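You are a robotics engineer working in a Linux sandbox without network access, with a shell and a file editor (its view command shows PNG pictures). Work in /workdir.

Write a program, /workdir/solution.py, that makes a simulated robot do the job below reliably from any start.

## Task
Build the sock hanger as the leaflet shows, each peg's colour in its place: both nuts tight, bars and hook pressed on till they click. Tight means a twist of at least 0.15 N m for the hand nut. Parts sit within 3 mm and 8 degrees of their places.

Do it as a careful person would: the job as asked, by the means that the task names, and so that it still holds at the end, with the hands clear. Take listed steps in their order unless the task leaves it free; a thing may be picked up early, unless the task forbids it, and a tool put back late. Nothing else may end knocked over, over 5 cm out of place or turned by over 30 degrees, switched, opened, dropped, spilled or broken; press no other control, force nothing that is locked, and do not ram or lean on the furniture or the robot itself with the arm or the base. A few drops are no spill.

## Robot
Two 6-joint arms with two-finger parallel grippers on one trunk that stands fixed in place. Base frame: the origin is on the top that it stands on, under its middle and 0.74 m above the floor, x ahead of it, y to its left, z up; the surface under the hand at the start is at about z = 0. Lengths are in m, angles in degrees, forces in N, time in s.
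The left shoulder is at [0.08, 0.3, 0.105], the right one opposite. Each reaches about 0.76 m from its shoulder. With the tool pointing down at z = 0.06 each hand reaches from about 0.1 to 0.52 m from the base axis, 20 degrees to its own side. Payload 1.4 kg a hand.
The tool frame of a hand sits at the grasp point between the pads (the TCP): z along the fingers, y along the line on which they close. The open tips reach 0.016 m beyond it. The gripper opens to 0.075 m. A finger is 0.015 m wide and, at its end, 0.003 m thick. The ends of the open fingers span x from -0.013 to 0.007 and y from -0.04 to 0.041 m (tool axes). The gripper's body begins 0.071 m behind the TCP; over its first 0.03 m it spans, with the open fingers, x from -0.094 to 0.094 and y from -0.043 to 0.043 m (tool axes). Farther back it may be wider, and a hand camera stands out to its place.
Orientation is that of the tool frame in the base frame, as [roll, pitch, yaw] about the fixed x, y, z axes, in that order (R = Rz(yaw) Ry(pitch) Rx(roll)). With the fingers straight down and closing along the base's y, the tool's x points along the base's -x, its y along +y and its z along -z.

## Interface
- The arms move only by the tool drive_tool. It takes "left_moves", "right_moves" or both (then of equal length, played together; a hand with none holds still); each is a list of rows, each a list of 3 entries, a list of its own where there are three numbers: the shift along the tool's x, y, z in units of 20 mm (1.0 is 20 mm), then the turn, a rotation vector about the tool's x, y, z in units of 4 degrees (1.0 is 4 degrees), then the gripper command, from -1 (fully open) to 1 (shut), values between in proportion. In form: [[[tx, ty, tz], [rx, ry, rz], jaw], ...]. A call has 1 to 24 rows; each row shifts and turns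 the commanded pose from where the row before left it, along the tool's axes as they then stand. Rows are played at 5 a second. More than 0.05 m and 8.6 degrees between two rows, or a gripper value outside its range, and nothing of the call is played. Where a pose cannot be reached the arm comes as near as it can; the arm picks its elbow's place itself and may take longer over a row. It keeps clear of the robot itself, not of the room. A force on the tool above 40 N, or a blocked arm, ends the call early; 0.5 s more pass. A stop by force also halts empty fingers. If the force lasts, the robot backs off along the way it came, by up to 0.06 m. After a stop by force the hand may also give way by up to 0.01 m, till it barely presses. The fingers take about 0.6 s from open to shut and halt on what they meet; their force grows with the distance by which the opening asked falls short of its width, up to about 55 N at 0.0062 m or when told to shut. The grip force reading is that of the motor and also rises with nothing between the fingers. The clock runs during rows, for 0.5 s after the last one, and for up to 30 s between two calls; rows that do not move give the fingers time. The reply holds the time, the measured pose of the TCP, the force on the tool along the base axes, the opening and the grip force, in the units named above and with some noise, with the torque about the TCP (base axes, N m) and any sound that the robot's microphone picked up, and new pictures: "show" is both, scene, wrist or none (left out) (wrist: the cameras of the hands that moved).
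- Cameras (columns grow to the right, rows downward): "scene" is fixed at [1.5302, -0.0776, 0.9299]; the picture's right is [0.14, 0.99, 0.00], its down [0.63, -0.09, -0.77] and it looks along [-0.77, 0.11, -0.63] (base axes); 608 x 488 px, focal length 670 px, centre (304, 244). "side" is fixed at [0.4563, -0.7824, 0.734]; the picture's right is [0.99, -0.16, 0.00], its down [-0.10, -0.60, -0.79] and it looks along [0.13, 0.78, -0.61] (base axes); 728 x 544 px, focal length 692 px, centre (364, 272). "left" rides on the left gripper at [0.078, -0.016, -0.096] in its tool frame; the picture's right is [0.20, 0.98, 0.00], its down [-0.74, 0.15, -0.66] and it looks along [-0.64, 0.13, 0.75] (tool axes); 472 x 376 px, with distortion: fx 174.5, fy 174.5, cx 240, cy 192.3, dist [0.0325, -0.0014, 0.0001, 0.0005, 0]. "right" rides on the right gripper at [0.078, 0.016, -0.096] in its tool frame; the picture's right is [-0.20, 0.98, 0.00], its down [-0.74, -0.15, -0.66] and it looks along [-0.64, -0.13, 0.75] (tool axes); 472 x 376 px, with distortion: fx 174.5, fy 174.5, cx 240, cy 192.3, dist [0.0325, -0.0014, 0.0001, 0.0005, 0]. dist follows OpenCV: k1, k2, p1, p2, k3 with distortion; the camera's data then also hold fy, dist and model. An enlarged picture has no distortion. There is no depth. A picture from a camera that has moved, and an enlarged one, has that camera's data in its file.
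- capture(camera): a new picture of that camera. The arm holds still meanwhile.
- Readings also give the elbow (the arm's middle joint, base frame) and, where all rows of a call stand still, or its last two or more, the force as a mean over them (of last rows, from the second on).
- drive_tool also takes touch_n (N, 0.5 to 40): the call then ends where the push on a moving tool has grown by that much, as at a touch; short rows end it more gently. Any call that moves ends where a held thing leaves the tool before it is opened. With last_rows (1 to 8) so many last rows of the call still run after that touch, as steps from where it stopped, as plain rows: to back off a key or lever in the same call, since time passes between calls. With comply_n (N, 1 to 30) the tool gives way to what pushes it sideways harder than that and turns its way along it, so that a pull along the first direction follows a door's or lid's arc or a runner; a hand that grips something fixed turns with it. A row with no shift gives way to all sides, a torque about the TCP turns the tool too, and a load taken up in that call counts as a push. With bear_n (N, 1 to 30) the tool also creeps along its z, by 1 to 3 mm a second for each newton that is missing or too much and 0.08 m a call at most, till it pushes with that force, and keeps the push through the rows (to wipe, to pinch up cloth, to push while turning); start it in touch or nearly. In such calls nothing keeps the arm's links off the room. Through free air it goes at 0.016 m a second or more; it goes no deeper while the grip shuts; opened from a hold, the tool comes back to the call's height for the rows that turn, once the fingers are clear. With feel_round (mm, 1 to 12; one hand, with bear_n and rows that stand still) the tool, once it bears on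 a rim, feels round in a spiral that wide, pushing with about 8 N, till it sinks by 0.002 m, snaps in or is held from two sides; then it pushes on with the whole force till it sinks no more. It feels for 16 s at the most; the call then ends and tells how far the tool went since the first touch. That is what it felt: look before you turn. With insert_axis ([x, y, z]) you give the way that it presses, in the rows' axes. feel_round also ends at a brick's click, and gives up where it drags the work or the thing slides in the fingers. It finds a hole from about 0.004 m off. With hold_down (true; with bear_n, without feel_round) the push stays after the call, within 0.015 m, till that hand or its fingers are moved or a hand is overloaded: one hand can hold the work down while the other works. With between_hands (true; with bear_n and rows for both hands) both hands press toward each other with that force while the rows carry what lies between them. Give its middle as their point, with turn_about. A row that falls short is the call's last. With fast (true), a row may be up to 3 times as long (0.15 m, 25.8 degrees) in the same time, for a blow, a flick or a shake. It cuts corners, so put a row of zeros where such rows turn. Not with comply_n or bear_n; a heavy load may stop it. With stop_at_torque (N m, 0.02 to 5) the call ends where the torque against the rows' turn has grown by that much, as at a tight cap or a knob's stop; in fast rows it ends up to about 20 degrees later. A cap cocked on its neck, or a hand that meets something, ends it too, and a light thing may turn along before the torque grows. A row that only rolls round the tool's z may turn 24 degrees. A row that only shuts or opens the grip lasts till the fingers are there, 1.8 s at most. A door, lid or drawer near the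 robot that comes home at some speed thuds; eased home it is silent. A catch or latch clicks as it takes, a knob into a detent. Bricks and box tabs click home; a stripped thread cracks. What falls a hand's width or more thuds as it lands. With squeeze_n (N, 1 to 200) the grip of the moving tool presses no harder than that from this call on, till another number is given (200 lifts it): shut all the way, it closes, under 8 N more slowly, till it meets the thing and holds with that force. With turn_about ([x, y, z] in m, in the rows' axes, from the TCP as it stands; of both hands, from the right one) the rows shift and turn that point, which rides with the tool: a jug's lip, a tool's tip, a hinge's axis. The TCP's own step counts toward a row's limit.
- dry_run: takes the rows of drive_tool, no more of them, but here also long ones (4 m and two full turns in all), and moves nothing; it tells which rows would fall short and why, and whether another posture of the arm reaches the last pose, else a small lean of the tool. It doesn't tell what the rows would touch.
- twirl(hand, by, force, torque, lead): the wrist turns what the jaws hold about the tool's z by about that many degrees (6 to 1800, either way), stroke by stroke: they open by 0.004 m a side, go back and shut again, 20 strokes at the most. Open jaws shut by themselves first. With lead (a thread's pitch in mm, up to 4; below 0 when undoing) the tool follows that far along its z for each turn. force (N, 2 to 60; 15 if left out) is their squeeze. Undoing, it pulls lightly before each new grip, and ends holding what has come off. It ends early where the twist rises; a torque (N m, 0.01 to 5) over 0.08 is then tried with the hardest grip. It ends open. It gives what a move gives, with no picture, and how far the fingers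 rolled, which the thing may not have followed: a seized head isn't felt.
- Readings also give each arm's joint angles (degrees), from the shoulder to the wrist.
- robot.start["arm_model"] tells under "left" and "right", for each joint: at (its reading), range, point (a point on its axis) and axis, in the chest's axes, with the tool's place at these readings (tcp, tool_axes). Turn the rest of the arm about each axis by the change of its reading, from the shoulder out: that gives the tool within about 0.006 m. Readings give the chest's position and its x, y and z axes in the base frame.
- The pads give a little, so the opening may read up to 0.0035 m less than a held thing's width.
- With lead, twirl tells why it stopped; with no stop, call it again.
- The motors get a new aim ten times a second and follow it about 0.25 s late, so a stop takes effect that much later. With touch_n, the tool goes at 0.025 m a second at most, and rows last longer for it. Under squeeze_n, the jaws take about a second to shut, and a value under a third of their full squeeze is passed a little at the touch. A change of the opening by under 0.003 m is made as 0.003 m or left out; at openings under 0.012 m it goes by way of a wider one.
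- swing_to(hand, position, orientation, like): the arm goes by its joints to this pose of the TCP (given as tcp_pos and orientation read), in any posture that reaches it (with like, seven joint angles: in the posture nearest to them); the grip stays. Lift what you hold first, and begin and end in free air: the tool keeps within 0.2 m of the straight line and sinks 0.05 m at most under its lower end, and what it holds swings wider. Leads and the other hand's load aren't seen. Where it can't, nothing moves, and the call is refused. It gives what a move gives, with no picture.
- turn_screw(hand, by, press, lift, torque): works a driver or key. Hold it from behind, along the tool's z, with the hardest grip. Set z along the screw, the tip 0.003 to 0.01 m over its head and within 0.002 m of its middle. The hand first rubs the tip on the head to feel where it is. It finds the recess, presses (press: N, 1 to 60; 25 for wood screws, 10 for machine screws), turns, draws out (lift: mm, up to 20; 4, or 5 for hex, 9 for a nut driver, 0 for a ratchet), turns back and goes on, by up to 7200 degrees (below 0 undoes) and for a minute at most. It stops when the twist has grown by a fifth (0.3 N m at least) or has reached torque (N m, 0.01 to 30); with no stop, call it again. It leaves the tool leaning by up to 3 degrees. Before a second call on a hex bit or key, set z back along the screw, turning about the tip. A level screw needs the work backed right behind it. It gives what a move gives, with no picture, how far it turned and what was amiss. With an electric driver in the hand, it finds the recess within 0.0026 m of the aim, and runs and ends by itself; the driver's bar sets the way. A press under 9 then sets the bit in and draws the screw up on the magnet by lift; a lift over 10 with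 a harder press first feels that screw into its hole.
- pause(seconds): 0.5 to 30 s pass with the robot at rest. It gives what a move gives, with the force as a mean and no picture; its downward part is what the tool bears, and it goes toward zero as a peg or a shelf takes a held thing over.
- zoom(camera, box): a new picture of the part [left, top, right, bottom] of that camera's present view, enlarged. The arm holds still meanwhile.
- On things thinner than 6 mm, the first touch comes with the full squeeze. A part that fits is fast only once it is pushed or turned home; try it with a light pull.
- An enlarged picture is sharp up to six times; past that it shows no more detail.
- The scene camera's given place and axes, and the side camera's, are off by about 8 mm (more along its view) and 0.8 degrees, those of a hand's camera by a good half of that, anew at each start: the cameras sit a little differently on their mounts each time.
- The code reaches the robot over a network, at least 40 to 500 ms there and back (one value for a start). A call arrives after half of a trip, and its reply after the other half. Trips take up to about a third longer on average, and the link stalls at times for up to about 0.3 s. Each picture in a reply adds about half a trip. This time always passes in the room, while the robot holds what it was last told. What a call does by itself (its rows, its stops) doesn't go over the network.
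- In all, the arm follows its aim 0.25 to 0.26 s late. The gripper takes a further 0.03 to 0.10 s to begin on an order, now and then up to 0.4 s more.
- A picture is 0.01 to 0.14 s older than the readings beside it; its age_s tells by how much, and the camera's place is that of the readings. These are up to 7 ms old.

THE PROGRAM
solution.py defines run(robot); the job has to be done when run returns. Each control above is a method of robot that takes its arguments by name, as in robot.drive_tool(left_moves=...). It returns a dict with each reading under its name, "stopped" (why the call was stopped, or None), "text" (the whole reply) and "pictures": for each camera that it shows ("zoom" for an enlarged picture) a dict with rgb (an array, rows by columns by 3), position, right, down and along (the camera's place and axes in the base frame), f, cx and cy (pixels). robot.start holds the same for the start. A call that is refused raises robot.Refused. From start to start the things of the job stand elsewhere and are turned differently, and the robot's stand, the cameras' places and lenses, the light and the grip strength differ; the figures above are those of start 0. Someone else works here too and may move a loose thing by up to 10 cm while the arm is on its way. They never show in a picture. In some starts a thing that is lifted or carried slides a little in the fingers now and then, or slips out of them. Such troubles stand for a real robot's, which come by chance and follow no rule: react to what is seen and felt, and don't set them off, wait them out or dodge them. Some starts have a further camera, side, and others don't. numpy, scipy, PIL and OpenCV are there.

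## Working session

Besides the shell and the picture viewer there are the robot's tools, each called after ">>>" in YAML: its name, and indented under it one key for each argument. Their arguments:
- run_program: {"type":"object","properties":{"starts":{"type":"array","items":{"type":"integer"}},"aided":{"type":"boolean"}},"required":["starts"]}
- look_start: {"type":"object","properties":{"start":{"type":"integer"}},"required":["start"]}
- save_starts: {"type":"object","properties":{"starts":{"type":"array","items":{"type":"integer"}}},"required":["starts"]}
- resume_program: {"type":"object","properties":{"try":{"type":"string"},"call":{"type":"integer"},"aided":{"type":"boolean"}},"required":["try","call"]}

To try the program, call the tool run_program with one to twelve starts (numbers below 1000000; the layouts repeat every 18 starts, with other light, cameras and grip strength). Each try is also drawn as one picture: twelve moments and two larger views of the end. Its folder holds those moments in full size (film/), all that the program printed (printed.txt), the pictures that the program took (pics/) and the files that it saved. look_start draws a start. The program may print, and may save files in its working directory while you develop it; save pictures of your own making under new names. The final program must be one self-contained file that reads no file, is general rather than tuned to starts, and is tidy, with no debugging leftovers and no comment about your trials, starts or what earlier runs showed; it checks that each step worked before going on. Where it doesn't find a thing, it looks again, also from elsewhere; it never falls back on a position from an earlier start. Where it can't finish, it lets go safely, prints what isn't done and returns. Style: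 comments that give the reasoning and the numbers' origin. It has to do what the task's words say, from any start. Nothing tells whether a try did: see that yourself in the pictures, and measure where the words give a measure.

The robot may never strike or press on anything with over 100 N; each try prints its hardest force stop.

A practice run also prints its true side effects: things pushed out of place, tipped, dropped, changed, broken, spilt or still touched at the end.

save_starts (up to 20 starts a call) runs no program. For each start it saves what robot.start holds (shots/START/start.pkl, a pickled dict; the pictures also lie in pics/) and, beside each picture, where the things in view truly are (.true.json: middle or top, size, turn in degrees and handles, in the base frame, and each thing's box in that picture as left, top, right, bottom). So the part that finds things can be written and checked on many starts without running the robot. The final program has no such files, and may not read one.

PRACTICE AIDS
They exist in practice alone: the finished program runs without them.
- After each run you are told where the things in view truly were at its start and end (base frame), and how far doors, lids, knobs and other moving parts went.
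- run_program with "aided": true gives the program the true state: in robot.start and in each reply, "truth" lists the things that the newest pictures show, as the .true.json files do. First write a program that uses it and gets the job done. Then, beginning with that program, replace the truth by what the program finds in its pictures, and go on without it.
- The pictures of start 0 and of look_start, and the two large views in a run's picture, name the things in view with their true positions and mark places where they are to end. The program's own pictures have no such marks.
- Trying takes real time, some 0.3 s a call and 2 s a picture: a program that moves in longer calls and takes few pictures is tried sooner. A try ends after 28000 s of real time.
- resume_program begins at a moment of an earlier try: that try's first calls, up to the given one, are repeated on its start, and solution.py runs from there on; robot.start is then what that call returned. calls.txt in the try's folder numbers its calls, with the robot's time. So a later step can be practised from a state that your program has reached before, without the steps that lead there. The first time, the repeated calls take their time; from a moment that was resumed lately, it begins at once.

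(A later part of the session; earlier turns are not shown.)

```bash
cd /workdir && cat src/85_job.py dev/hooks.py dev/e27.py
```

```text
# ---------------------------------------------------------------- the job

def stations(base, goals, entry=0, drops=(0,)):
    """Ends for a part. Letting it go higher up (mm), to slide down the rest, is a last resort."""
    return [Station(base, goal, entry * MM, drop * MM, drop / 7) for goal in goals for drop in drops]


ANY_TURN = range(0, 360, 20)


class Job(Handling):
    def refit_tray(self):
        """The tray slides a little under side loads."""
        self.tray.cov = spread((4, 4, 0.01), (0.01, 0.01, 1))
        region = apply(self.tray.T, cube((0, 0, 0.06), (0.3, 0.12, 0.06)))
        before = self.tray.T
        Fit([self.snap(camera, region) for camera in self.fixed], self.kit(), self.scene(), [self.tray]).solve()
        say('tray', pose_step(before, self.tray.T) * MMD)

    # --- the leaflet

    def see_leaflet(self, arm, doubt):
        leaflet = self.leaflet
        leaflet.cov = doubt
        region = cube(apply(leaflet.world(), leaflet.shape.middle), (0.23, 0.23, 0.16))
        views = [self.snap(camera, region) for camera in self.fixed]
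        if arm.load is None:
            fit = self.fit(views + [self.snap(arm.camera, region)], [leaflet], self.things)
        else:
            fit = Fit(views, [leaflet], self.scene(), [leaflet]).solve()
        say('leaflet', pose_step(KIT, leaflet.world()) * MMD)
        if not fit.shows(leaflet, 0.55):
            fit.undo()
            return False
        if arm.load is None:
            fit.keep()
        return True

    def carry_leaflet(self, arm, hold, goal):
        leaflet = self.leaflet
        self.travel(arm, leaflet.T @ hold.hover, hold.opening)
        if not self.see_leaflet(arm, standing(5, 1)):
            raise Trouble('the leaflet is not where it was')
        start = leaflet.T
        arm.slide(start @ hold.reach)
        arm.settle(start @ hold.reach, tries=2)
        arm.set_jaws(0, 200)
        self.attach(arm, leaflet, hold)
        arm.bear(-2.75 * UP, apply(leaflet.T, (0, -0.085, 0.08)))  # its weight, at its centre of mass
        arm.slide(self.carrying(arm, shift(z=0.03) @ start), 0.3, free=False)
        self.see_leaflet(arm, spread(8, 3)) or self.see_leaflet(arm, spread(20, 8))
        self.travel(arm, shift(z=0.06) @ goal @ hold.T, pace=0.6, room=0.025, lean=18 * DEG)
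        self.see_leaflet(arm, spread(8, 3)) or self.see_leaflet(arm, spread(20, 8))
        arm.slide(self.carrying(arm, shift(z=0.02) @ goal), 0.3)
        arm.slide(self.carrying(arm, shift(z=-0.002) @ goal), 0.2, free=False)
        arm.bear()
        arm.nudge(self.carrying(arm, goal), free=False)
        self.detach(arm, ROOM)
        arm.set_jaws(hold.opening)
        leaflet.T = goal.copy()
        arm.slide(goal @ hold.hover)
        if not self.see_leaflet(arm, standing(6, 2)):
            raise Trouble('the leaflet is not where it was left')
        return start

    def move_leaflet(self, goals):
        """Returns where the leaflet stood."""
        arm, first = self.arms[0], self.leaflet.T
        ends = [Station(ROOM, goal, 0.045, cost=2 * rank) for rank, goal in enumerate(goals)]
        self.rest(self.other(arm))
        for attempt in range(4):
            way = self.plan([self.leaflet], ends, [arm], HOLDS['leaflet'])
            if len(way) == 1:
                break
            try:
                self.carry_leaflet(arm, way[3], way[4].goal)
            except Trouble as trouble:
                print(trouble)
                say('TROUBLE', trouble)
                self.put_down(arm)
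                self.things.remove(self.leaflet)
                T = self.find_leaflet()
                self.leaflet = self.add('leaflet', self.leaflet.T if T is None else T)
            miss = pose_step(way[4].goal, self.leaflet.T)
            if np.linalg.norm(miss[:2]) < 0.02 and abs(miss[5]) < 6 * DEG:
                return first
        raise Trouble('the leaflet could not be moved')

    def put_down(self, arm):
        """Lowers whatever the hand holds till it touches, and lets go."""
        if arm.load is not None:
            lowest = apply(arm.load.world(), SKINS[arm.load.name])[:, 2].min()
            with contextlib.suppress(Trouble):
                arm.slide(shift(z=-lowest) @ arm.hand.T, 0.3, free=False, touch_n=6)
        if arm.load is not None:
            self.detach(arm, ROOM)
        self.back_off(arm, 0.04)

    # --- the steps

    def read_leaflet(self):
        for camera in self.fixed:
            self.colours = self.read_colours(camera)
            if self.colours:
                return
        raise Trouble('the leaflet can\'t be read')

    def park_leaflet(self):
        """The leaflet stands between the right arm and the tray, so it waits beside the left arm."""
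        self.leaflet_home = self.move_leaflet([pose(rot_z(a * DEG), (x, y, 0)) @ shift(y=0.085) for a, x, y in ((11, 0.152, 0.568), (15, 0.15, 0.575))])

    def return_leaflet(self):
        """If it stood very askew, at the end of the arm's reach, it is set back a little straighter."""
        straighter = pose(rot_z(-0.5 * yaw_of(inv(self.tray.T) @ self.leaflet_home)))
        self.move_leaflet([self.leaflet_home, self.leaflet_home @ shift(y=-0.09) @ straighter @ shift(y=0.09)])

    def set_out_nuts(self):
        """Once the bars are on, an arm gets at a nut only in the gap between the inner bars, on its own side."""
        nuts = self.named('nut', self.tray)
        for x, y in ((20, 100), (0, -100)):
            nut = min(nuts, key=lambda nut: np.hypot(*(nut.T[:2, 3] / MM - (x, y))))
            nuts.remove(nut)
            if np.hypot(*(nut.T[:2, 3] / MM - (x, y))) > 15:
                self.bring([nut], stations(self.tray, places(x, y, MAT_TOP, ANY_TURN)))

    def put_bars(self):
        clues = []
        for x in (-0.02, 0.2):
            clues += self.hand_clues(self.arms[1:], apply(self.tray.T, (x, 0, 0.05)), 0.13, clues)
        self.bars = [self.bring(self.named('bar', self.tray), stations(self.spine, places(x, 0, 0), TENON_HEIGHT, [3]))
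                     for x in (-TENONS[1], -TENONS[0], TENONS[0], TENONS[1])]

    def press_home(self, team):
        for attempt in range(3):
            try:
                self.press(team)
                self.refit_tray()
                for arm, part in team.items():
                    part.T[2, 3] = (COLUMN_TOP * MM if part.name == 'hook' else 0) if part in self.fast else part.T[2, 3]
                    part.T[:3, :3] = rot_z(round(yaw_of(part.T) / math.pi) * math.pi)
                    self.check(arm, part)
            except Trouble as trouble:
                print(trouble)
                say('TROUBLE', trouble)
            if self.fast.issuperset(team.values()):
                return
        raise Trouble('no click was heard')

    def press_bars(self):
        """The spine would tip in its cradle if an outer bar were pressed alone."""
        left, right = self.arms
        for team in ({right: self.bars[3], left: self.bars[0]}, {right: self.bars[2]}, {right: self.bars[1]}):
            self.press_home(team)

    def put_post(self):
        self.bring(self.named('post', self.tray), stations(self.spine, places(0, 0, 0), STUD_HEIGHT, [1]))

    def put_nut(self, side):
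        def stud():
            return shift(*apply(self.spine.world(), (side * STUD * MM, 0, 0)))

        stroke, arm = max(((self.stroke(arm, stud()[:3, 3]), arm) for arm in self.arms), key=lambda pair: len(pair[0]))
        if len(stroke) < 8:
            raise Trouble('neither arm can turn the nut')
        ends = stations(self.spine, places(side * STUD, 0, PLATE, ANY_TURN), STUD_HEIGHT - PLATE, [10])
        nut = self.bring(self.named('nut', self.tray), ends)
        to_go, stops, squeeze = (nut.T[2, 3] / MM - PLATE - 0.3) * 2 * math.pi, '', 40  # the pitch is 1 mm
        self.rest(self.other(arm))
        self.travel(arm, shift(z=0.025) @ stud() @ stroke[0], NUT_OPENING)
        for count in range(int(10 * 360 / (3 * len(stroke)))):
            if count % 5 == 0 or stops:
                nut.cov, self.spine.cov = spread((0.3, 0.3, 1), 0.3), spine_doubt()
                self.look(arm, cube(nut.world()[:3, 3], 0.06), [nut, self.spine]).keep()
                say('nut', nut.T[:3, 3] * 1e3, round(to_go / DEG))
            if to_go > 0:
                turned, _ = self.turn(arm, stud() @ stroke, 15, 1.25)
            else:
                turned, stopped = self.turn(arm, stud() @ stroke, squeeze, 0.8, stop_at_torque=0.3)
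                stops += 'x' if stopped else '-'
                squeeze += 5 * (to_go < -200 * DEG and not stopped)
                if stops.endswith('xx') or stops.count('x') == 3:
                    self.fast.add(nut)
                    break
            to_go -= turned
            nut.T[2, 3] = max(PLATE * MM, nut.T[2, 3] - turned / (2 * math.pi) * MM)
        arm.slide(shift(z=0.025) @ stud() @ stroke[0])
        self.refit_tray()
        if nut not in self.fast:
            raise Trouble('the nut did not get tight')

    def put_pegs(self, group):
        for x, y in EYES[group]:
            base, goals = self.spine, places(x, 0, 0)
            if y:
                base = min(self.bars, key=lambda bar: abs(bar.T[0, 3] - x * MM))
                goals = places(0, y * np.sign(base.T[0, 0]), BEAM)
            self.bring(self.named(self.colours[group], self.tray), stations(base, goals, PEG_LENGTH, (4, 11, 18, 25)))

    def put_hook(self):
        ends = stations(self.spine, places(0, 0, COLUMN_TOP, [0]), POST_TOP - COLUMN_TOP, [5])
        self.press_home({self.arms[0]: self.bring(self.named('hook', self.tray), ends)})

    def finish(self):
        for arm in self.arms:
            self.rest(arm)

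    def steps(self):
        return [('ready', self.survey), ('read', self.read_leaflet), ('parked', self.park_leaflet), ('staged', self.set_out_nuts), ('loose', self.put_bars),
                ('bars', self.press_bars), ('post', self.put_post), ('nut1', lambda: self.put_nut(1)), ('nut2', lambda: self.put_nut(-1)),
                ('blue', lambda: self.put_pegs(0)), ('yellow', lambda: self.put_pegs(1)),
                ('red', lambda: self.put_pegs(2)), ('back', self.return_leaflet),
                ('hook', self.put_hook), ('end', self.finish)]


# ================= DEV HOOKS =================
import pickle,time,traceback
np.set_printoptions(precision=2,suppress=True,linewidth=190)
LOG=[]; FITS=[]; MMD=np.array([1e3]*3+[1/DEG]*3)
KIT=pose(rot_z(-45*DEG),(0.5165,-0.0075,0))
def at(u,v,z,a=0): return KIT@pose(rot_z(a*DEG),np.array([u,v,z])*MM)
def kp(u,v,z,heading,tilt,roll=0): return KIT@pose(pointing(heading*DEG,tilt*DEG,roll*DEG),np.array([u,v,z])*MM)
class Spy:
    me=None
    def __init__(s,robot): s.r=robot; s.start=robot.start; s.Refused=robot.Refused; s.n=0; s.t=robot.start.get('time',0); s.note={}; Spy.me=s; s.cell=None
    def __getattr__(s,name):
        if name.startswith('__'): raise AttributeError(name)
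        f=getattr(s.r,name)
        def g(**kw):
            r=f(**kw); s.n+=1; s.t=r.get('time',s.t)
            rec={k:v for k,v in r.items() if k!='pictures'}
            rec['pictures']={c:{k:v for k,v in p.items() if k!='rgb'} for c,p in (r.get('pictures') or {}).items()}
            for p in (r.get('pictures') or {}).values(): p['call']=s.n
            LOG.append((s.n,name,kw,rec,dict(s.note,wall=time.time())))
            if r.get('stopped'): say('STOPPED',name,r['stopped'])
            extra=[k for k in r if k not in KNOWN and name!='zoom']
            extra=[k for k in extra if not k.startswith('stop')]
            if extra: say('EXTRA',{k:r[k] for k in extra})
            return r
        return g
    def save(s):
        pickle.dump(({k:v for k,v in s.start.items() if k!='pictures'},LOG,FITS),open('log.pkl','wb'))
KNOWN={'stopped','text','time','pictures','chest position','chest axes','truth'}|{h+'_'+k for h in('left','right') for k in('tcp_pos','orientation','wrist_force','wrist_torque','grip_width','grasp_force','joint angles','elbow','mean force')}|{h+" joints allow a turn about the tool's z of" for h in('left','right')}
LINES=[]
def say(*a):
    LINES.append(f'[{Spy.me.n} {Spy.me.t:.0f}s] '+' '.join(str(x) for x in a))
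_vinit=View.__init__
def _vi(self,picture,eye):
    _vinit(self,picture,eye); self.call=picture.get('call',0); self.pic={k:v for k,v in picture.items() if k!='rgb'}
View.__init__=_vi
_solve=Fit.solve
def _fs(self,search=True):
    t=time.process_time(); _solve(self,search)
    FITS.append(dict(n=Spy.me.n,views=[(v.call,v.pic,v.eye.world()) for v in self.views],bodies=[(b.name,b.world(),b in self.bodies,b in self.free) for b in self.scene],
        sup={(v.call,self.scene.index(b)):(float(h.mean()) if len(h) else 0,len(h)) for (v,b),h in self.matched.items()},free=[(f.name,f.world(),np.sqrt(np.diag(self.cov_of(f)))) for f in self.free],strayed=self.strayed(),
        arms={a.side:(a.q.copy(),a.hand.T.copy(),a.camera.frame.T.copy(),a.width) for a in Spy.me.cell.arms} if Spy.me.cell else {},cpu=time.process_time()-t,note=dict(Spy.me.note)))
    st=self.strayed().reshape(-1,6)*MMD
    say('fit',len(FITS)-1,'%.2f/%d'%self.support(),' '.join(f'{f.name or "cam"}:{np.linalg.norm(x[:3]):.1f},{np.linalg.norm(x[3:]):.1f}'+('(%.2f/%d)'%self.support(f) if f.shape is not None else '') for f,x in zip(self.free,st)),'cpu%.1f'%FITS[-1]['cpu'])
    return self
Fit.solve=_fs
def guarded(fn,tail=25):
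    def run(robot):
        rb=Spy(robot)
        try: fn(rb)
        except Exception: say(traceback.format_exc()[-900:])
        finally:
            rb.save(); open('trace.txt','w').write('\n'.join(LINES)+'\n'); print('\n'.join(LINES[-tail:] if tail else [l for l in LINES if '] fit ' not in l][-12:]))
    return run
ROW=[['blue','yellow','yellow','blue','blue'],['yellow','red','blue','yellow','red']]
def known_survey(rb):
    c=TOP()(rb); rb.cell=c
    c.tray=c.add('tray',KIT.copy()); c.spine=c.add('spine',at(0,0,88))
    for i in range(4): c.add('bar',at(222.7+41*i,0,20))
    for r in (0,1):
        for i in range(5): c.add(ROW[r][i],at(RACK_ROWS[r],46*(i-2),76))
    c.add('nut',at(30,100,8)); c.add('nut',at(-30,100,8)); c.add('post',at(-335.3,55,8,90)); c.add('hook',at(-335.2,-85,8))
    for t in c.things[1:]: t.T=inv(KIT)@t.T; t.parent=c.tray
    V=[View(rb.start['pictures'][k.name],k.frame) for k in c.fixed]; refs=list(c.things)
    c.leaflet=L=c.add('leaflet',at(-74,-173,0)); L.cov=spread((12,8,.01),(.01,.01,5))
    for v in V: c.fit([v],[],refs).keep()
    best=None
    for a in (-8,-4,0,4,8):
        for u in (-60,-75,-90):
            L.T=at(u,-175,0,a); L.cov=spread((6,6,.01),(.01,.01,2)); f=Fit(V,[L],c.scene(),[L]); _solve(f); s=f.support()[0]
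            if best is None or s>best[0]: best=(s,L.T)
    L.T=best[1]; say('leaflet',round(best[0],2),pose_step(KIT,L.T)*MMD)
    return c
def who(c,a,q,w,load=None):
    S=c.scene(); g0=c.gaps(a,q[None],w,ignore=S,load=load,reach=.03).min(); out={'own':round(g0*1e3,1)} if g0<.0299 else {}
    for b in S:
        g=c.gaps(a,q[None],w,ignore=[x for x in S if x is not b],load=load,reach=.03).min()
        if g<g0-1e-6: out[b.name+str(S.index(b))]=round(g*1e3,1)
    return {k:float(v) for k,v in out.items()}
_route=Cell.route
def _rt(self,arm,goal,opening,*a):
    t=time.process_time()
    try: return _route(self,arm,goal,opening,*a)
    except Trouble:
        for q in (arm.joints(),goal): say('noroute',q/DEG,who(self,arm,q,opening,arm.load))
        raise
    finally:
        if time.process_time()-t>2: say('route cpu %.1f'%(time.process_time()-t))
Cell.route=_rt
import io,base64,zlib
def _shared():
    d={'shape:'+k:v for k,v in SHAPES.items()}; d.update({'fs%d'%k:v for k,v in FINGER_SHAPES.items()}); d.update({'ls%d'%k:v for k,v in enumerate(LINK_SHAPES)})
    d.update(foot=FOOT_SHAPE,trunk=TRUNK_SHAPE,robot=Spy.me,room=ROOM,unknown=UNKNOWN_SHAPE); d.update({'cls:'+k:v for k,v in globals().items() if isinstance(v,type) and v.__module__==Cell.__module__}); return d
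def checkpoint(c,name):
    ids={id(v):k for k,v in _shared().items()}
    class P(pickle.Pickler):
        def persistent_id(s,o): return ids.get(id(o))
    f=io.BytesIO(); P(f,4).dump((Spy.me.n,c)); open(f'cp_{name}.pkl','wb').write(zlib.compress(f.getvalue())); say('checkpoint',name)
def restore(rb):
    sh=_shared()
    class U(pickle.Unpickler):
        def persistent_load(s,k): return sh[k]
    rb.n,c=U(io.BytesIO(zlib.decompress(base64.b64decode(CHECKPOINT)))).load(); rb.cell=c
    for a in c.arms:
        if len(a.errors)==24:
            C=np.diag(np.r_[np.zeros(18),(.5*a.SLACK_SIZE)**2,np.zeros(6)]); ix=np.r_[0:18,24:30]; C[np.ix_(ix,ix)]=a.cov; a.cov=C; a.errors=np.r_[a.errors[:18],a.SLACK_SIZE,a.errors[18:]]; a.slack=np.zeros(6)
    c.__class__=TOP()
    for t in c.things[1:]:
        if t.parent is None: t.parent=ROOM
    c.tray.parent=ROOM; c.arms[1].kin.low[0]=-48*DEG
    if not hasattr(c,'fast'): c.fast=set(); c.colours=COLOURS
    for a in c.arms: a.held=getattr(a,'held',0)
    if type(rb.r).__name__=='Mock': rb.r.adopt(c)
    return c
def TOP(): return globals().get('Job') or Handling
def names(c,n): return [t for t in c.things if t.name==n]
def truth(rb,name):
    for e in LOG[::-1]:
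        if 'truth' in e[3]: return [t for t in e[3]['truth'] if name in str(t.get('name'))]

def tilt(T): return round(math.degrees(math.acos(-T[2,2]))),round(math.degrees(math.atan2(T[1,2],T[0,2]))),(apply(T,(.006,0,.016))*1e3).round()

def stages(c,first=None,last=None,skip=()):
    S=c.steps(); N=[n for n,f in S]
    for n,f in S[N.index(first) if first else 0:N.index(last)+1 if last else None]:
        if n not in skip: t=time.process_time(); f(); checkpoint(c,n); say('cpu',round(time.process_time()-t))
def main(rb):
    c=Job(rb); rb.cell=c
    stages(c,None,'read')
    say('tray',pose_step(KIT,c.tray.T)*MMD,c.colours)
run=guarded(main,1)
```

```bash
cd /workdir && cat src/40_kinematics.py src/60_arm.py
```

```text
# ---------------------------------------------------------------- kinematics

# Link lengths (m), worked out from the joint axes in arm_model.
SHOULDER, UPPER_ARM, FOREARM, WRIST = 0.02, 0.264, 0.25224, 0.0739
FOREARM_BEND = 13.76 * DEG
TCP_FROM_WRIST = np.array([0.044, 0.0, 0.1664])


def turns(axis, angles):
    """Rotation matrices about x, y or z (0, 1, 2) for an array of angles."""
    out = np.zeros(np.shape(angles) + (3, 3))
    i, j = (axis + 1) % 3, (axis + 2) % 3
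    out[..., axis, axis] = 1
    out[..., i, i] = out[..., j, j] = np.cos(angles)
    out[..., j, i], out[..., i, j] = np.sin(angles), -np.sin(angles)
    return out


def poses(rot, pos):
    rot, pos = np.asarray(rot), np.asarray(pos, float)
    out = np.zeros(np.broadcast_shapes(rot.shape[:-2], pos.shape[:-1]) + (4, 4))
    out[..., :3, :3], out[..., :3, 3], out[..., 3, 3] = rot, pos, 1
    return out


def pointing(heading, tilt, roll=0.0):
    """Tool axes for fingers that lean out of the vertical by `tilt`, toward `heading`."""
    return turns(2, heading) @ turns(1, np.pi - np.asarray(tilt)) @ turns(2, roll)


class Kinematics:
    """Joint vectors hold the six real joints (radians): swing, shoulder, elbow, wrist pitch,
    wrist yaw and roll, signed alike for both arms. All methods take batches."""

    REAL = [0, 1, 3, 4, 5, 6]
    ZERO = np.array([0, 0, 0, 0, 90, 0])

    def __init__(self, model, chest):
        mirror = np.sign(model['axis'][0][2])
        self.signs = np.array([mirror, 1, 1, 1, mirror, mirror])
        self.base = np.add(chest, [*model['point'][0][:2], model['point'][1][2]]).round(3)
        self.low, self.high = np.sort([self.from_reading(side) for side in np.transpose(model['range'])], 0)

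    def from_reading(self, angles):
        return (np.asarray(angles, float)[self.REAL] - self.ZERO) * self.signs * DEG

    def to_reading(self, q):
        return np.insert(q / DEG * self.signs + self.ZERO, 2, 0.0).tolist()

    def chain(self, q):
        """The tool's pose, a point on each joint's axis, and each axis."""
        q = np.moveaxis(np.asarray(q, float), -1, 0)
        swing = turns(2, q[0])
        links = [swing @ turns(1, a) for a in (q[1], q[1] + q[2] - FOREARM_BEND, q[1] + q[2] + q[3])]
        points = [self.base + 0 * swing[..., 0], self.base + SHOULDER * swing[..., 0]]
        for link, length in zip(links, (UPPER_ARM, FOREARM, WRIST)):
            points.append(points[-1] + length * link[..., 2])
        rot = links[2] @ turns(0, q[4]) @ turns(2, q[5])
        axes = [swing[..., 2]] + 3 * [swing[..., 1]] + [links[2][..., 0], rot[..., 2]]
        return poses(rot, points[-1] + rot @ TCP_FROM_WRIST), np.stack(points + points[-1:], -2), np.stack(axes, -2)

    def tool(self, q):
        return self.chain(q)[0]

    def jacobian(self, q, point=None):
        """Shift of a point on the tool (the TCP if left out) and turn, per radian of each joint."""
        T, points, axes = self.chain(q)
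        return np.r_[np.cross(axes, (T[:3, 3] if point is None else point) - points).T, axes.T]

    def joints(self, T):
        """The elbow-up posture for a tool pose; NaN where the arm is too short."""
        rot = T[..., :3, :3]
        wrist = T[..., :3, 3] - rot @ TCP_FROM_WRIST - self.base
        swing = np.arctan2(wrist[..., 1], wrist[..., 0])
        rot = turns(2, -swing) @ rot
        pitch = np.arctan2(rot[..., 0, 2], rot[..., 2, 2]) % (2 * math.pi)
        yaw, roll = -np.arcsin(np.clip(rot[..., 1, 2], -1, 1)), np.arctan2(rot[..., 1, 0], rot[..., 1, 1])
        out = np.hypot(wrist[..., 0], wrist[..., 1]) - SHOULDER - WRIST * np.sin(pitch)
        up = wrist[..., 2] - WRIST * np.cos(pitch)
        cosine = (out ** 2 + up ** 2 - UPPER_ARM ** 2 - FOREARM ** 2) / (2 * UPPER_ARM * FOREARM)
        bend = np.arccos(np.where(np.abs(cosine) < 1, cosine, np.nan))
        shoulder = np.arctan2(out, up) - np.arctan2(FOREARM * np.sin(bend), UPPER_ARM + FOREARM * np.cos(bend))
        elbow = bend + FOREARM_BEND
        return np.stack([swing, shoulder, elbow, pitch - shoulder - elbow, yaw, roll], -1)

    def margin(self, q):
        """How far the nearest joint is from its stop, a straight elbow counted as one (radians)."""
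        room = np.minimum(np.minimum(q - self.low, self.high - q).min(-1), q[..., 2] - FOREARM_BEND - 12 * DEG)
        return np.nan_to_num(room, nan=-1.0)


# ---------------------------------------------------------------- the arms

class Trouble(Exception):
    """A step did not work out."""


class Camera:
    def __init__(self, name, picture, frame):
        self.name, self.frame = name, frame
        self.f, self.centre = picture['f'], np.array([picture['cx'], picture['cy']])
        self.size = np.array(np.shape(picture['rgb'])[1::-1])

    def box_round(self, points):
        """The part of the picture that holds these points, in the picture's own shape."""
        local = apply(inv(self.frame.world()), points)
        pixels = np.clip(self.centre + self.f * local[:, :2] / np.maximum(local[:, 2:], 0.01), 0, self.size)
        half = self.size / 2 * np.clip(np.max(np.ptp(pixels, axis=0) / self.size), 1 / 6, 1)
        middle = np.clip((pixels.min(0) + pixels.max(0)) / 2, half, self.size - half)
        return [int(round(v)) for v in (*(middle - half), *(middle + half))]


class Arm:
    """Joint vectors come in three kinds: as aimed (`aim`), as read (`q`), and as they truly are.
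    Friction parts the first two; offsets, sag and play part the last two."""

    STIFFNESS = np.array([80, 80, 80, 10, 10, 10])  # N m a radian, from pressing on the mat
    MASSES = np.array([1.3, 0.85, 0.8, 0.8])  # kg, rough: the three links and the hand
    BAND = np.array([0.23, 0.85, 0.45, 0.48, 0.38, 0.3]) * DEG  # how far a joint trails its aim
    SCATTER = np.array([0.1, 0.13, 0.4, 0.38, 0.1, 0.1]) * DEG  # how much that differs from move to move
    BASE, OFFSET, SAG, SLACK, PLAY = (slice(i, i + 6) for i in range(0, 30, 6))
    SLACK_SIZE = np.array([0.135, 0.01, 0.01, 0.01, 0.06, 0.05]) * DEG  # weight takes it up in the middle joints
    PLAY_SIZE = np.array([0.1, 0.15, 0.2, 0.3, 0.25, 0.25]) * DEG

    def __init__(self, robot, side):
        start, self.robot, self.side = robot.start, robot, side
        self.kin = Kinematics(start['arm_model'][side], start['chest position'])
        if side == 'right':
            self.kin.low[0] = -48 * DEG  # any farther, the hand is past the table's edge, among things that aren't mapped
        self.errors, self.slack = np.zeros(30), np.zeros(6)
        self.errors[self.SLACK] = self.SLACK_SIZE
        self.errors[self.SAG] = np.array([0, 0.1, 0.15, 0.6, 0.6, 0.6]) * DEG
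        self.cov = np.diag(np.r_[np.array([8, 8, 3]) * MM, np.array([0.3, 0.3, 1]) * DEG,
                                 np.array([0.5, 1, 1, 1.8, 1.8, 1.8]) * DEG,
                                 np.array([0.01, 0.1, 0.15, 0.8, 0.8, 0.8]) * DEG, 0.5 * self.SLACK_SIZE, self.PLAY_SIZE] ** 2)
        self.lag = np.c_[np.zeros(6), self.BAND]
        self.lag_cov = np.array([np.diag([0.3 * band, 0.25 * band]) ** 2 for band in self.BAND])

        self.hand = Frame(self.tool_reading(start), name=side)
        self.told_mount = inv(self.hand.T) @ camera_pose(start['pictures'][side])
        self.camera = Camera(side, start['pictures'][side], Frame(self.told_mount.copy(), spread(5, 0.5), self.hand))
        self.palm = Frame(np.eye(4), None, self.hand, palm_shape(self.told_mount), 'palm')
        self.palm_skin = self.palm.shape.skin(16 * MM)
        self.fingers = [Frame(np.eye(4), None, self.hand, FINGER_SHAPES[s], 'finger') for s in (-1, 1)]
        self.links = [Frame(np.eye(4), shape=shape, name='link') for shape in LINK_SHAPES]
        self.foot = Frame(shift(*self.kin.base), shape=FOOT_SHAPE, name='foot')
        self.q = self.kin.joints(self.hand.T)
        self.aim, self.jaw, self.load, self.held = None, -1.0, None, 0.0
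        self.bear()
        self.read(start)

    def bodies(self):
        return [self.palm] + self.fingers + self.links

    # --- where the hand truly is

    def bear(self, force=(0, 0, 0), point=(0, 0, 0)):
        """From now on the joints are aimed so as to stand a force (base axes) at a point of the tool."""
        self.outer = np.array(force, float), np.array(point, float)

    def outer_torques(self, q):
        force, point = self.outer
        return force @ self.kin.jacobian(q, apply(self.kin.tool(q), point))[:3]

    def torques(self, q):
        T, points, axes = self.kin.chain(q)
        centres = np.r_[(points[1:4] + points[2:5]) / 2, [apply(T, (-0.035, 0, -0.1))]]
        weights = np.einsum('jk,jmk->jm', axes, np.cross(centres - points[:, None], -9.81 * UP)) * self.MASSES
        return np.sum(weights * (np.arange(4) >= np.array([0, 0, 1, 2, 3, 3])[:, None]), 1) + self.outer_torques(q)

    def bend(self, q, way=0):
        """True joints less read ones. In its gear's slack a joint lags the way that it last went."""
        return (self.errors[self.OFFSET] + self.errors[self.PLAY] + self.errors[self.SAG] * self.torques(q)
                - self.errors[self.SLACK] * np.where(way, way, self.slack))

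    def base(self):
        return step_pose(shift(*self.kin.base), self.errors[self.BASE]) @ shift(*-self.kin.base)

    def joints(self, tools=None):
        """True joints for true tool poses (the present one if left out)."""
        return self.kin.joints(inv(self.base()) @ (self.hand.T if tools is None else tools))

    def reading_for(self, true, way=0):
        return true - self.bend(true - self.bend(self.q), way)

    def error_rates(self):
        """How the hand moves, along its own axes, with each of the errors."""
        true = self.q + self.bend(self.q)
        T, J = self.kin.tool(true), self.kin.jacobian(true)
        base = np.eye(6)
        base[:3, 3:] = np.cross(np.eye(3), T[:3, 3] - self.kin.base).T
        return np.kron(np.eye(2), T[:3, :3].T) @ np.c_[base, J, J * self.torques(self.q), -J * self.slack, J]

    def set_joints(self, q):
        # The play in the joints is drawn anew over some 20 degrees of motion, and a little at any move.
        kept = 0.97 * math.exp(-np.abs(q - self.q).max() / (20 * DEG)) if np.abs(q - self.q).max() > 0.1 * DEG else 1
        scale = np.ones(30)
        scale[self.PLAY] = kept
        self.errors, self.cov = self.errors * scale, self.cov * np.outer(scale, scale)
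        self.cov[self.PLAY, self.PLAY] += np.diag(self.PLAY_SIZE ** 2) * (1 - kept ** 2)
        self.slack = np.clip(self.slack + (q - self.q) / self.SLACK_SIZE, -1, 1)
        self.q = q
        self.place()

    def place(self):
        T, points, axes = self.kin.chain(self.q + self.bend(self.q))
        H = self.error_rates()
        self.hand.T, self.hand.cov = self.base() @ T, H @ self.cov @ H.T + spread(0.05, 0.02)
        for link, a, b in zip(self.links, points[1:], points[2:]):
            link.T = self.base() @ pose(np.c_[np.cross(axes[1], unit(b - a)), axes[1], unit(b - a)], a)

    def learn_place(self, before, cov):
        """Takes a fitted pose of the hand (it was thought at `before`) into the errors."""
        gain = self.cov @ self.error_rates().T @ np.linalg.inv(self.hand.cov)
        fitted = self.hand.T
        self.cov = self.cov - gain @ (self.hand.cov - cov) @ gain.T
        self.errors = self.errors + gain @ pose_step(before, fitted)
        self.place()
        self.errors[self.PLAY] += np.nan_to_num(self.joints(fitted) - self.joints())
        self.place()

    def tool_reading(self, reply):
        angles = Rotation.from_euler('xyz', reply[self.side + '_orientation'], degrees=True)
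        return pose(angles.as_matrix(), reply[self.side + '_tcp_pos'])

    def read(self, reply):
        # The tool's pose is told ten times finer than the joint angles are.
        q = self.kin.joints(self.tool_reading(reply))
        told = self.kin.from_reading(reply[self.side + '_joint angles'])
        self.set_joints(q if np.all(np.abs(q - told) < 0.5 * DEG) else told)
        self.width, self.force = reply[self.side + '_grip_width'], np.array(reply[self.side + '_wrist_force'])
        self.torque = np.array(reply[self.side + '_wrist_torque'])
        for finger, side in zip(self.fingers, (-1, 1)):
            finger.T = shift(y=side * self.width / 2)

    # --- the arm as an obstacle

    def skin(self, opening):
        return np.concatenate([self.palm_skin] + [FINGER_SKINS[s] + (0, s * opening / 2, 0) for s in (-1, 1)])

    def layout(self, joints):
        """Tool poses, and points along the links, for a batch of true joints."""
        tools, points, _ = self.kin.chain(joints)
        parts = np.linspace(0, 1, 6)[:, None, None, None]
        along = points[:, 1:4] + parts * (points[:, 2:5] - points[:, 1:4])
        return self.base() @ tools, apply(self.base(), np.moveaxis(along, 0, 1).reshape(len(tools), -1, 3))

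    # --- moving

    def aim_for(self, q, way=0):
        """The aim that brings the readings to q, for joints that come moving this way (-1, 0 or 1)."""
        return q + self.lag[:, 0] + way * self.lag[:, 1] - self.outer_torques(q) / self.STIFFNESS

    def learn_lag(self, before, way):
        """Each joint that was sent one way shows how far it trails: bias + way * band."""
        drift = min(1.0, 0.003 + np.abs(self.q - before).max() / (60 * DEG))
        for j in range(6):
            cov = self.lag_cov[j] = self.lag_cov[j] + drift * np.diag([0.2, 0.1]) ** 2 * self.BAND[j] ** 2
            if way[j] and self.aim is not None:
                h = np.array([1, way[j]])
                gain = cov @ h / (h @ cov @ h + self.SCATTER[j] ** 2)
                miss = self.aim[j] - self.aim_for(self.q, way)[j]
                self.lag[j] += gain * np.clip(miss, -3 * self.SCATTER[j], 3 * self.SCATTER[j])
                self.lag_cov[j] = cov - np.outer(gain, h @ cov)
        self.lag = np.clip(self.lag, np.outer(self.BAND, (-2, 0.4)), np.outer(self.BAND, (2, 2.2)))

    def swing(self, aim):
        """Sets the joints' aim outright, whatever it was before."""
        T = self.kin.tool(aim)
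        try:
            reply = self.robot.swing_to(hand=self.side, position=T[:3, 3].tolist(), like=self.kin.to_reading(aim),
                                        orientation=Rotation.from_matrix(T[:3, :3]).as_euler('xyz', degrees=True).tolist())
        except self.robot.Refused as refusal:
            raise Trouble(f'the {self.side} arm would not move ({refusal})')
        self.aim = aim
        return self.took(reply)

    def took(self, reply):
        self.read(reply)
        if reply['stopped'] or any(key.startswith(self.side + ' hand out of reach') for key in reply):
            self.aim = None  # the robot has changed the aim, and doesn't tell to what
        if self.load is not None and ('left the tool' in str(reply['stopped']) or self.width < min(2 * MM, self.held - MM)):
            part, self.load = self.load, None
            part.T, part.parent = part.world(), ROOM
            self.bear()
            raise Trouble(f'the {part.name} slipped from the fingers')
        return reply

    def nudge(self, T, free=True):
        """One step to a tool pose, each joint aimed past its mark by what friction holds back.
        A joint that is right already is aimed at its place, where friction keeps it."""
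        true = self.joints(T)
        if self.kin.margin(true) < -6 * DEG:
            raise Trouble(f'out of the {self.side} arm\'s reach')
        before, step = self.q, self.reading_for(true) - self.q
        way = np.sign(step) * (np.abs(step) > 0.3 * self.SCATTER)
        reply = self.swing(self.aim_for(self.reading_for(true, way), way))
        self.learn_lag(before, way * free)
        return reply

    def settle(self, T, within=1.5 * MM, tries=6):
        """Nudges till the TCP is this close to a pose along each axis; every step scatters a little."""
        for _ in range(tries):
            turn = np.linalg.norm(pose_step(self.hand.T, T)[3:])
            if np.all(np.abs(T[:3, 3] - self.hand.T[:3, 3]) < within) and turn < 1.5 * DEG:
                break
            self.nudge(T)

    def play(self, aims, **options):
        """Plays joint aims as rows; an aim that is the present one holds still."""
        if self.aim is None:
            self.swing(self.aim_for(self.q))
        aims = list(aims)
        while True:
            tools = self.kin.tool(np.array([self.aim] + aims))
            steps = [np.round(pose_step(a, b), 9) for a, b in zip(tools, tools[1:])]
            long = [np.linalg.norm(s[:3]) > 0.049 or np.linalg.norm(s[3:]) > 8.5 * DEG for s in steps]
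            if not any(long):
                break
            i = long.index(True)
            aims.insert(i, (([self.aim] + aims)[i] + aims[i]) / 2)
        rows = [[(s[:3] / 0.02).tolist(), (s[3:] / (4 * DEG)).tolist(), float(self.jaw)] for s in steps]
        for first in range(0, len(rows), 24):
            reply = self.robot.drive_tool(**{self.side + '_moves': rows[first:first + 24]}, **options)
            self.aim = aims[:first + 24][-1]
            self.took(reply)
            if self.aim is None:
                break
        return reply

    def follow(self, path, pace=1.0, free=True, **options):
        """Goes along a dense path of true joints, easing in and out."""
        tools = self.kin.tool(path)
        steps = np.array([pose_step(a, b) for a, b in zip(tools, tools[1:])])
        cost = np.maximum(np.linalg.norm(steps[:, :3], axis=1) / 0.038, np.linalg.norm(steps[:, 3:], axis=1) / (6.5 * DEG))
        done = np.r_[0, np.cumsum(np.maximum(cost, np.abs(np.diff(path, axis=0)).max(1) / (9 * DEG)) + 1e-9)] / pace
        count = 2
        while True:
            speed = np.minimum(1, np.minimum(0.45 * np.arange(1, count + 1), 0.3 * np.arange(count, 0, -1)))
            if speed.sum() >= done[-1]:
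                break
            count += 1
        marks = np.cumsum(speed) / speed.sum() * done[-1]
        before, way, aims = self.q, np.zeros(6), []
        stuck = before
        for true in np.transpose([np.interp(marks, done, column) for column in path.T]):
            want = self.reading_for(true)
            way = np.where(np.abs(want - stuck) > 0.15 * DEG, np.sign(want - stuck), way)
            stuck = np.where(np.abs(want - stuck) > 0.15 * DEG, want, stuck)
            aims.append(np.clip(self.aim_for(self.reading_for(true, way), way), self.kin.low, self.kin.high))
        reply = self.play(aims, **options)
        self.slack = np.where(way, way, self.slack)
        self.place()
        self.learn_lag(before, way * free)
        return reply

    def line(self, A, B):
        """True joints along the straight way between two tool poses."""
        step = pose_step(A, B)
        count = int(max(np.linalg.norm(step[:3]) / 0.012, np.linalg.norm(step[3:]) / (3 * DEG))) + 2
        return self.joints(np.array([step_pose(A, part * step) for part in np.linspace(0, 1, count)]))

    def slide(self, T, pace=0.6, **options):
        path = self.line(self.hand.T, T)
        if self.kin.margin(path).min() < -6 * DEG:
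            raise Trouble(f'out of the {self.side} arm\'s reach')
        return self.follow(path, pace, **options)

    def set_jaws(self, opening, squeeze=None):
        self.jaw = float(np.clip(1 - 2 * opening / FULL_OPENING, -1, 1))
        if self.aim is None:
            self.swing(self.aim_for(self.q))
        return self.play([self.aim], **({'squeeze_n': squeeze} if squeeze else {}))
```

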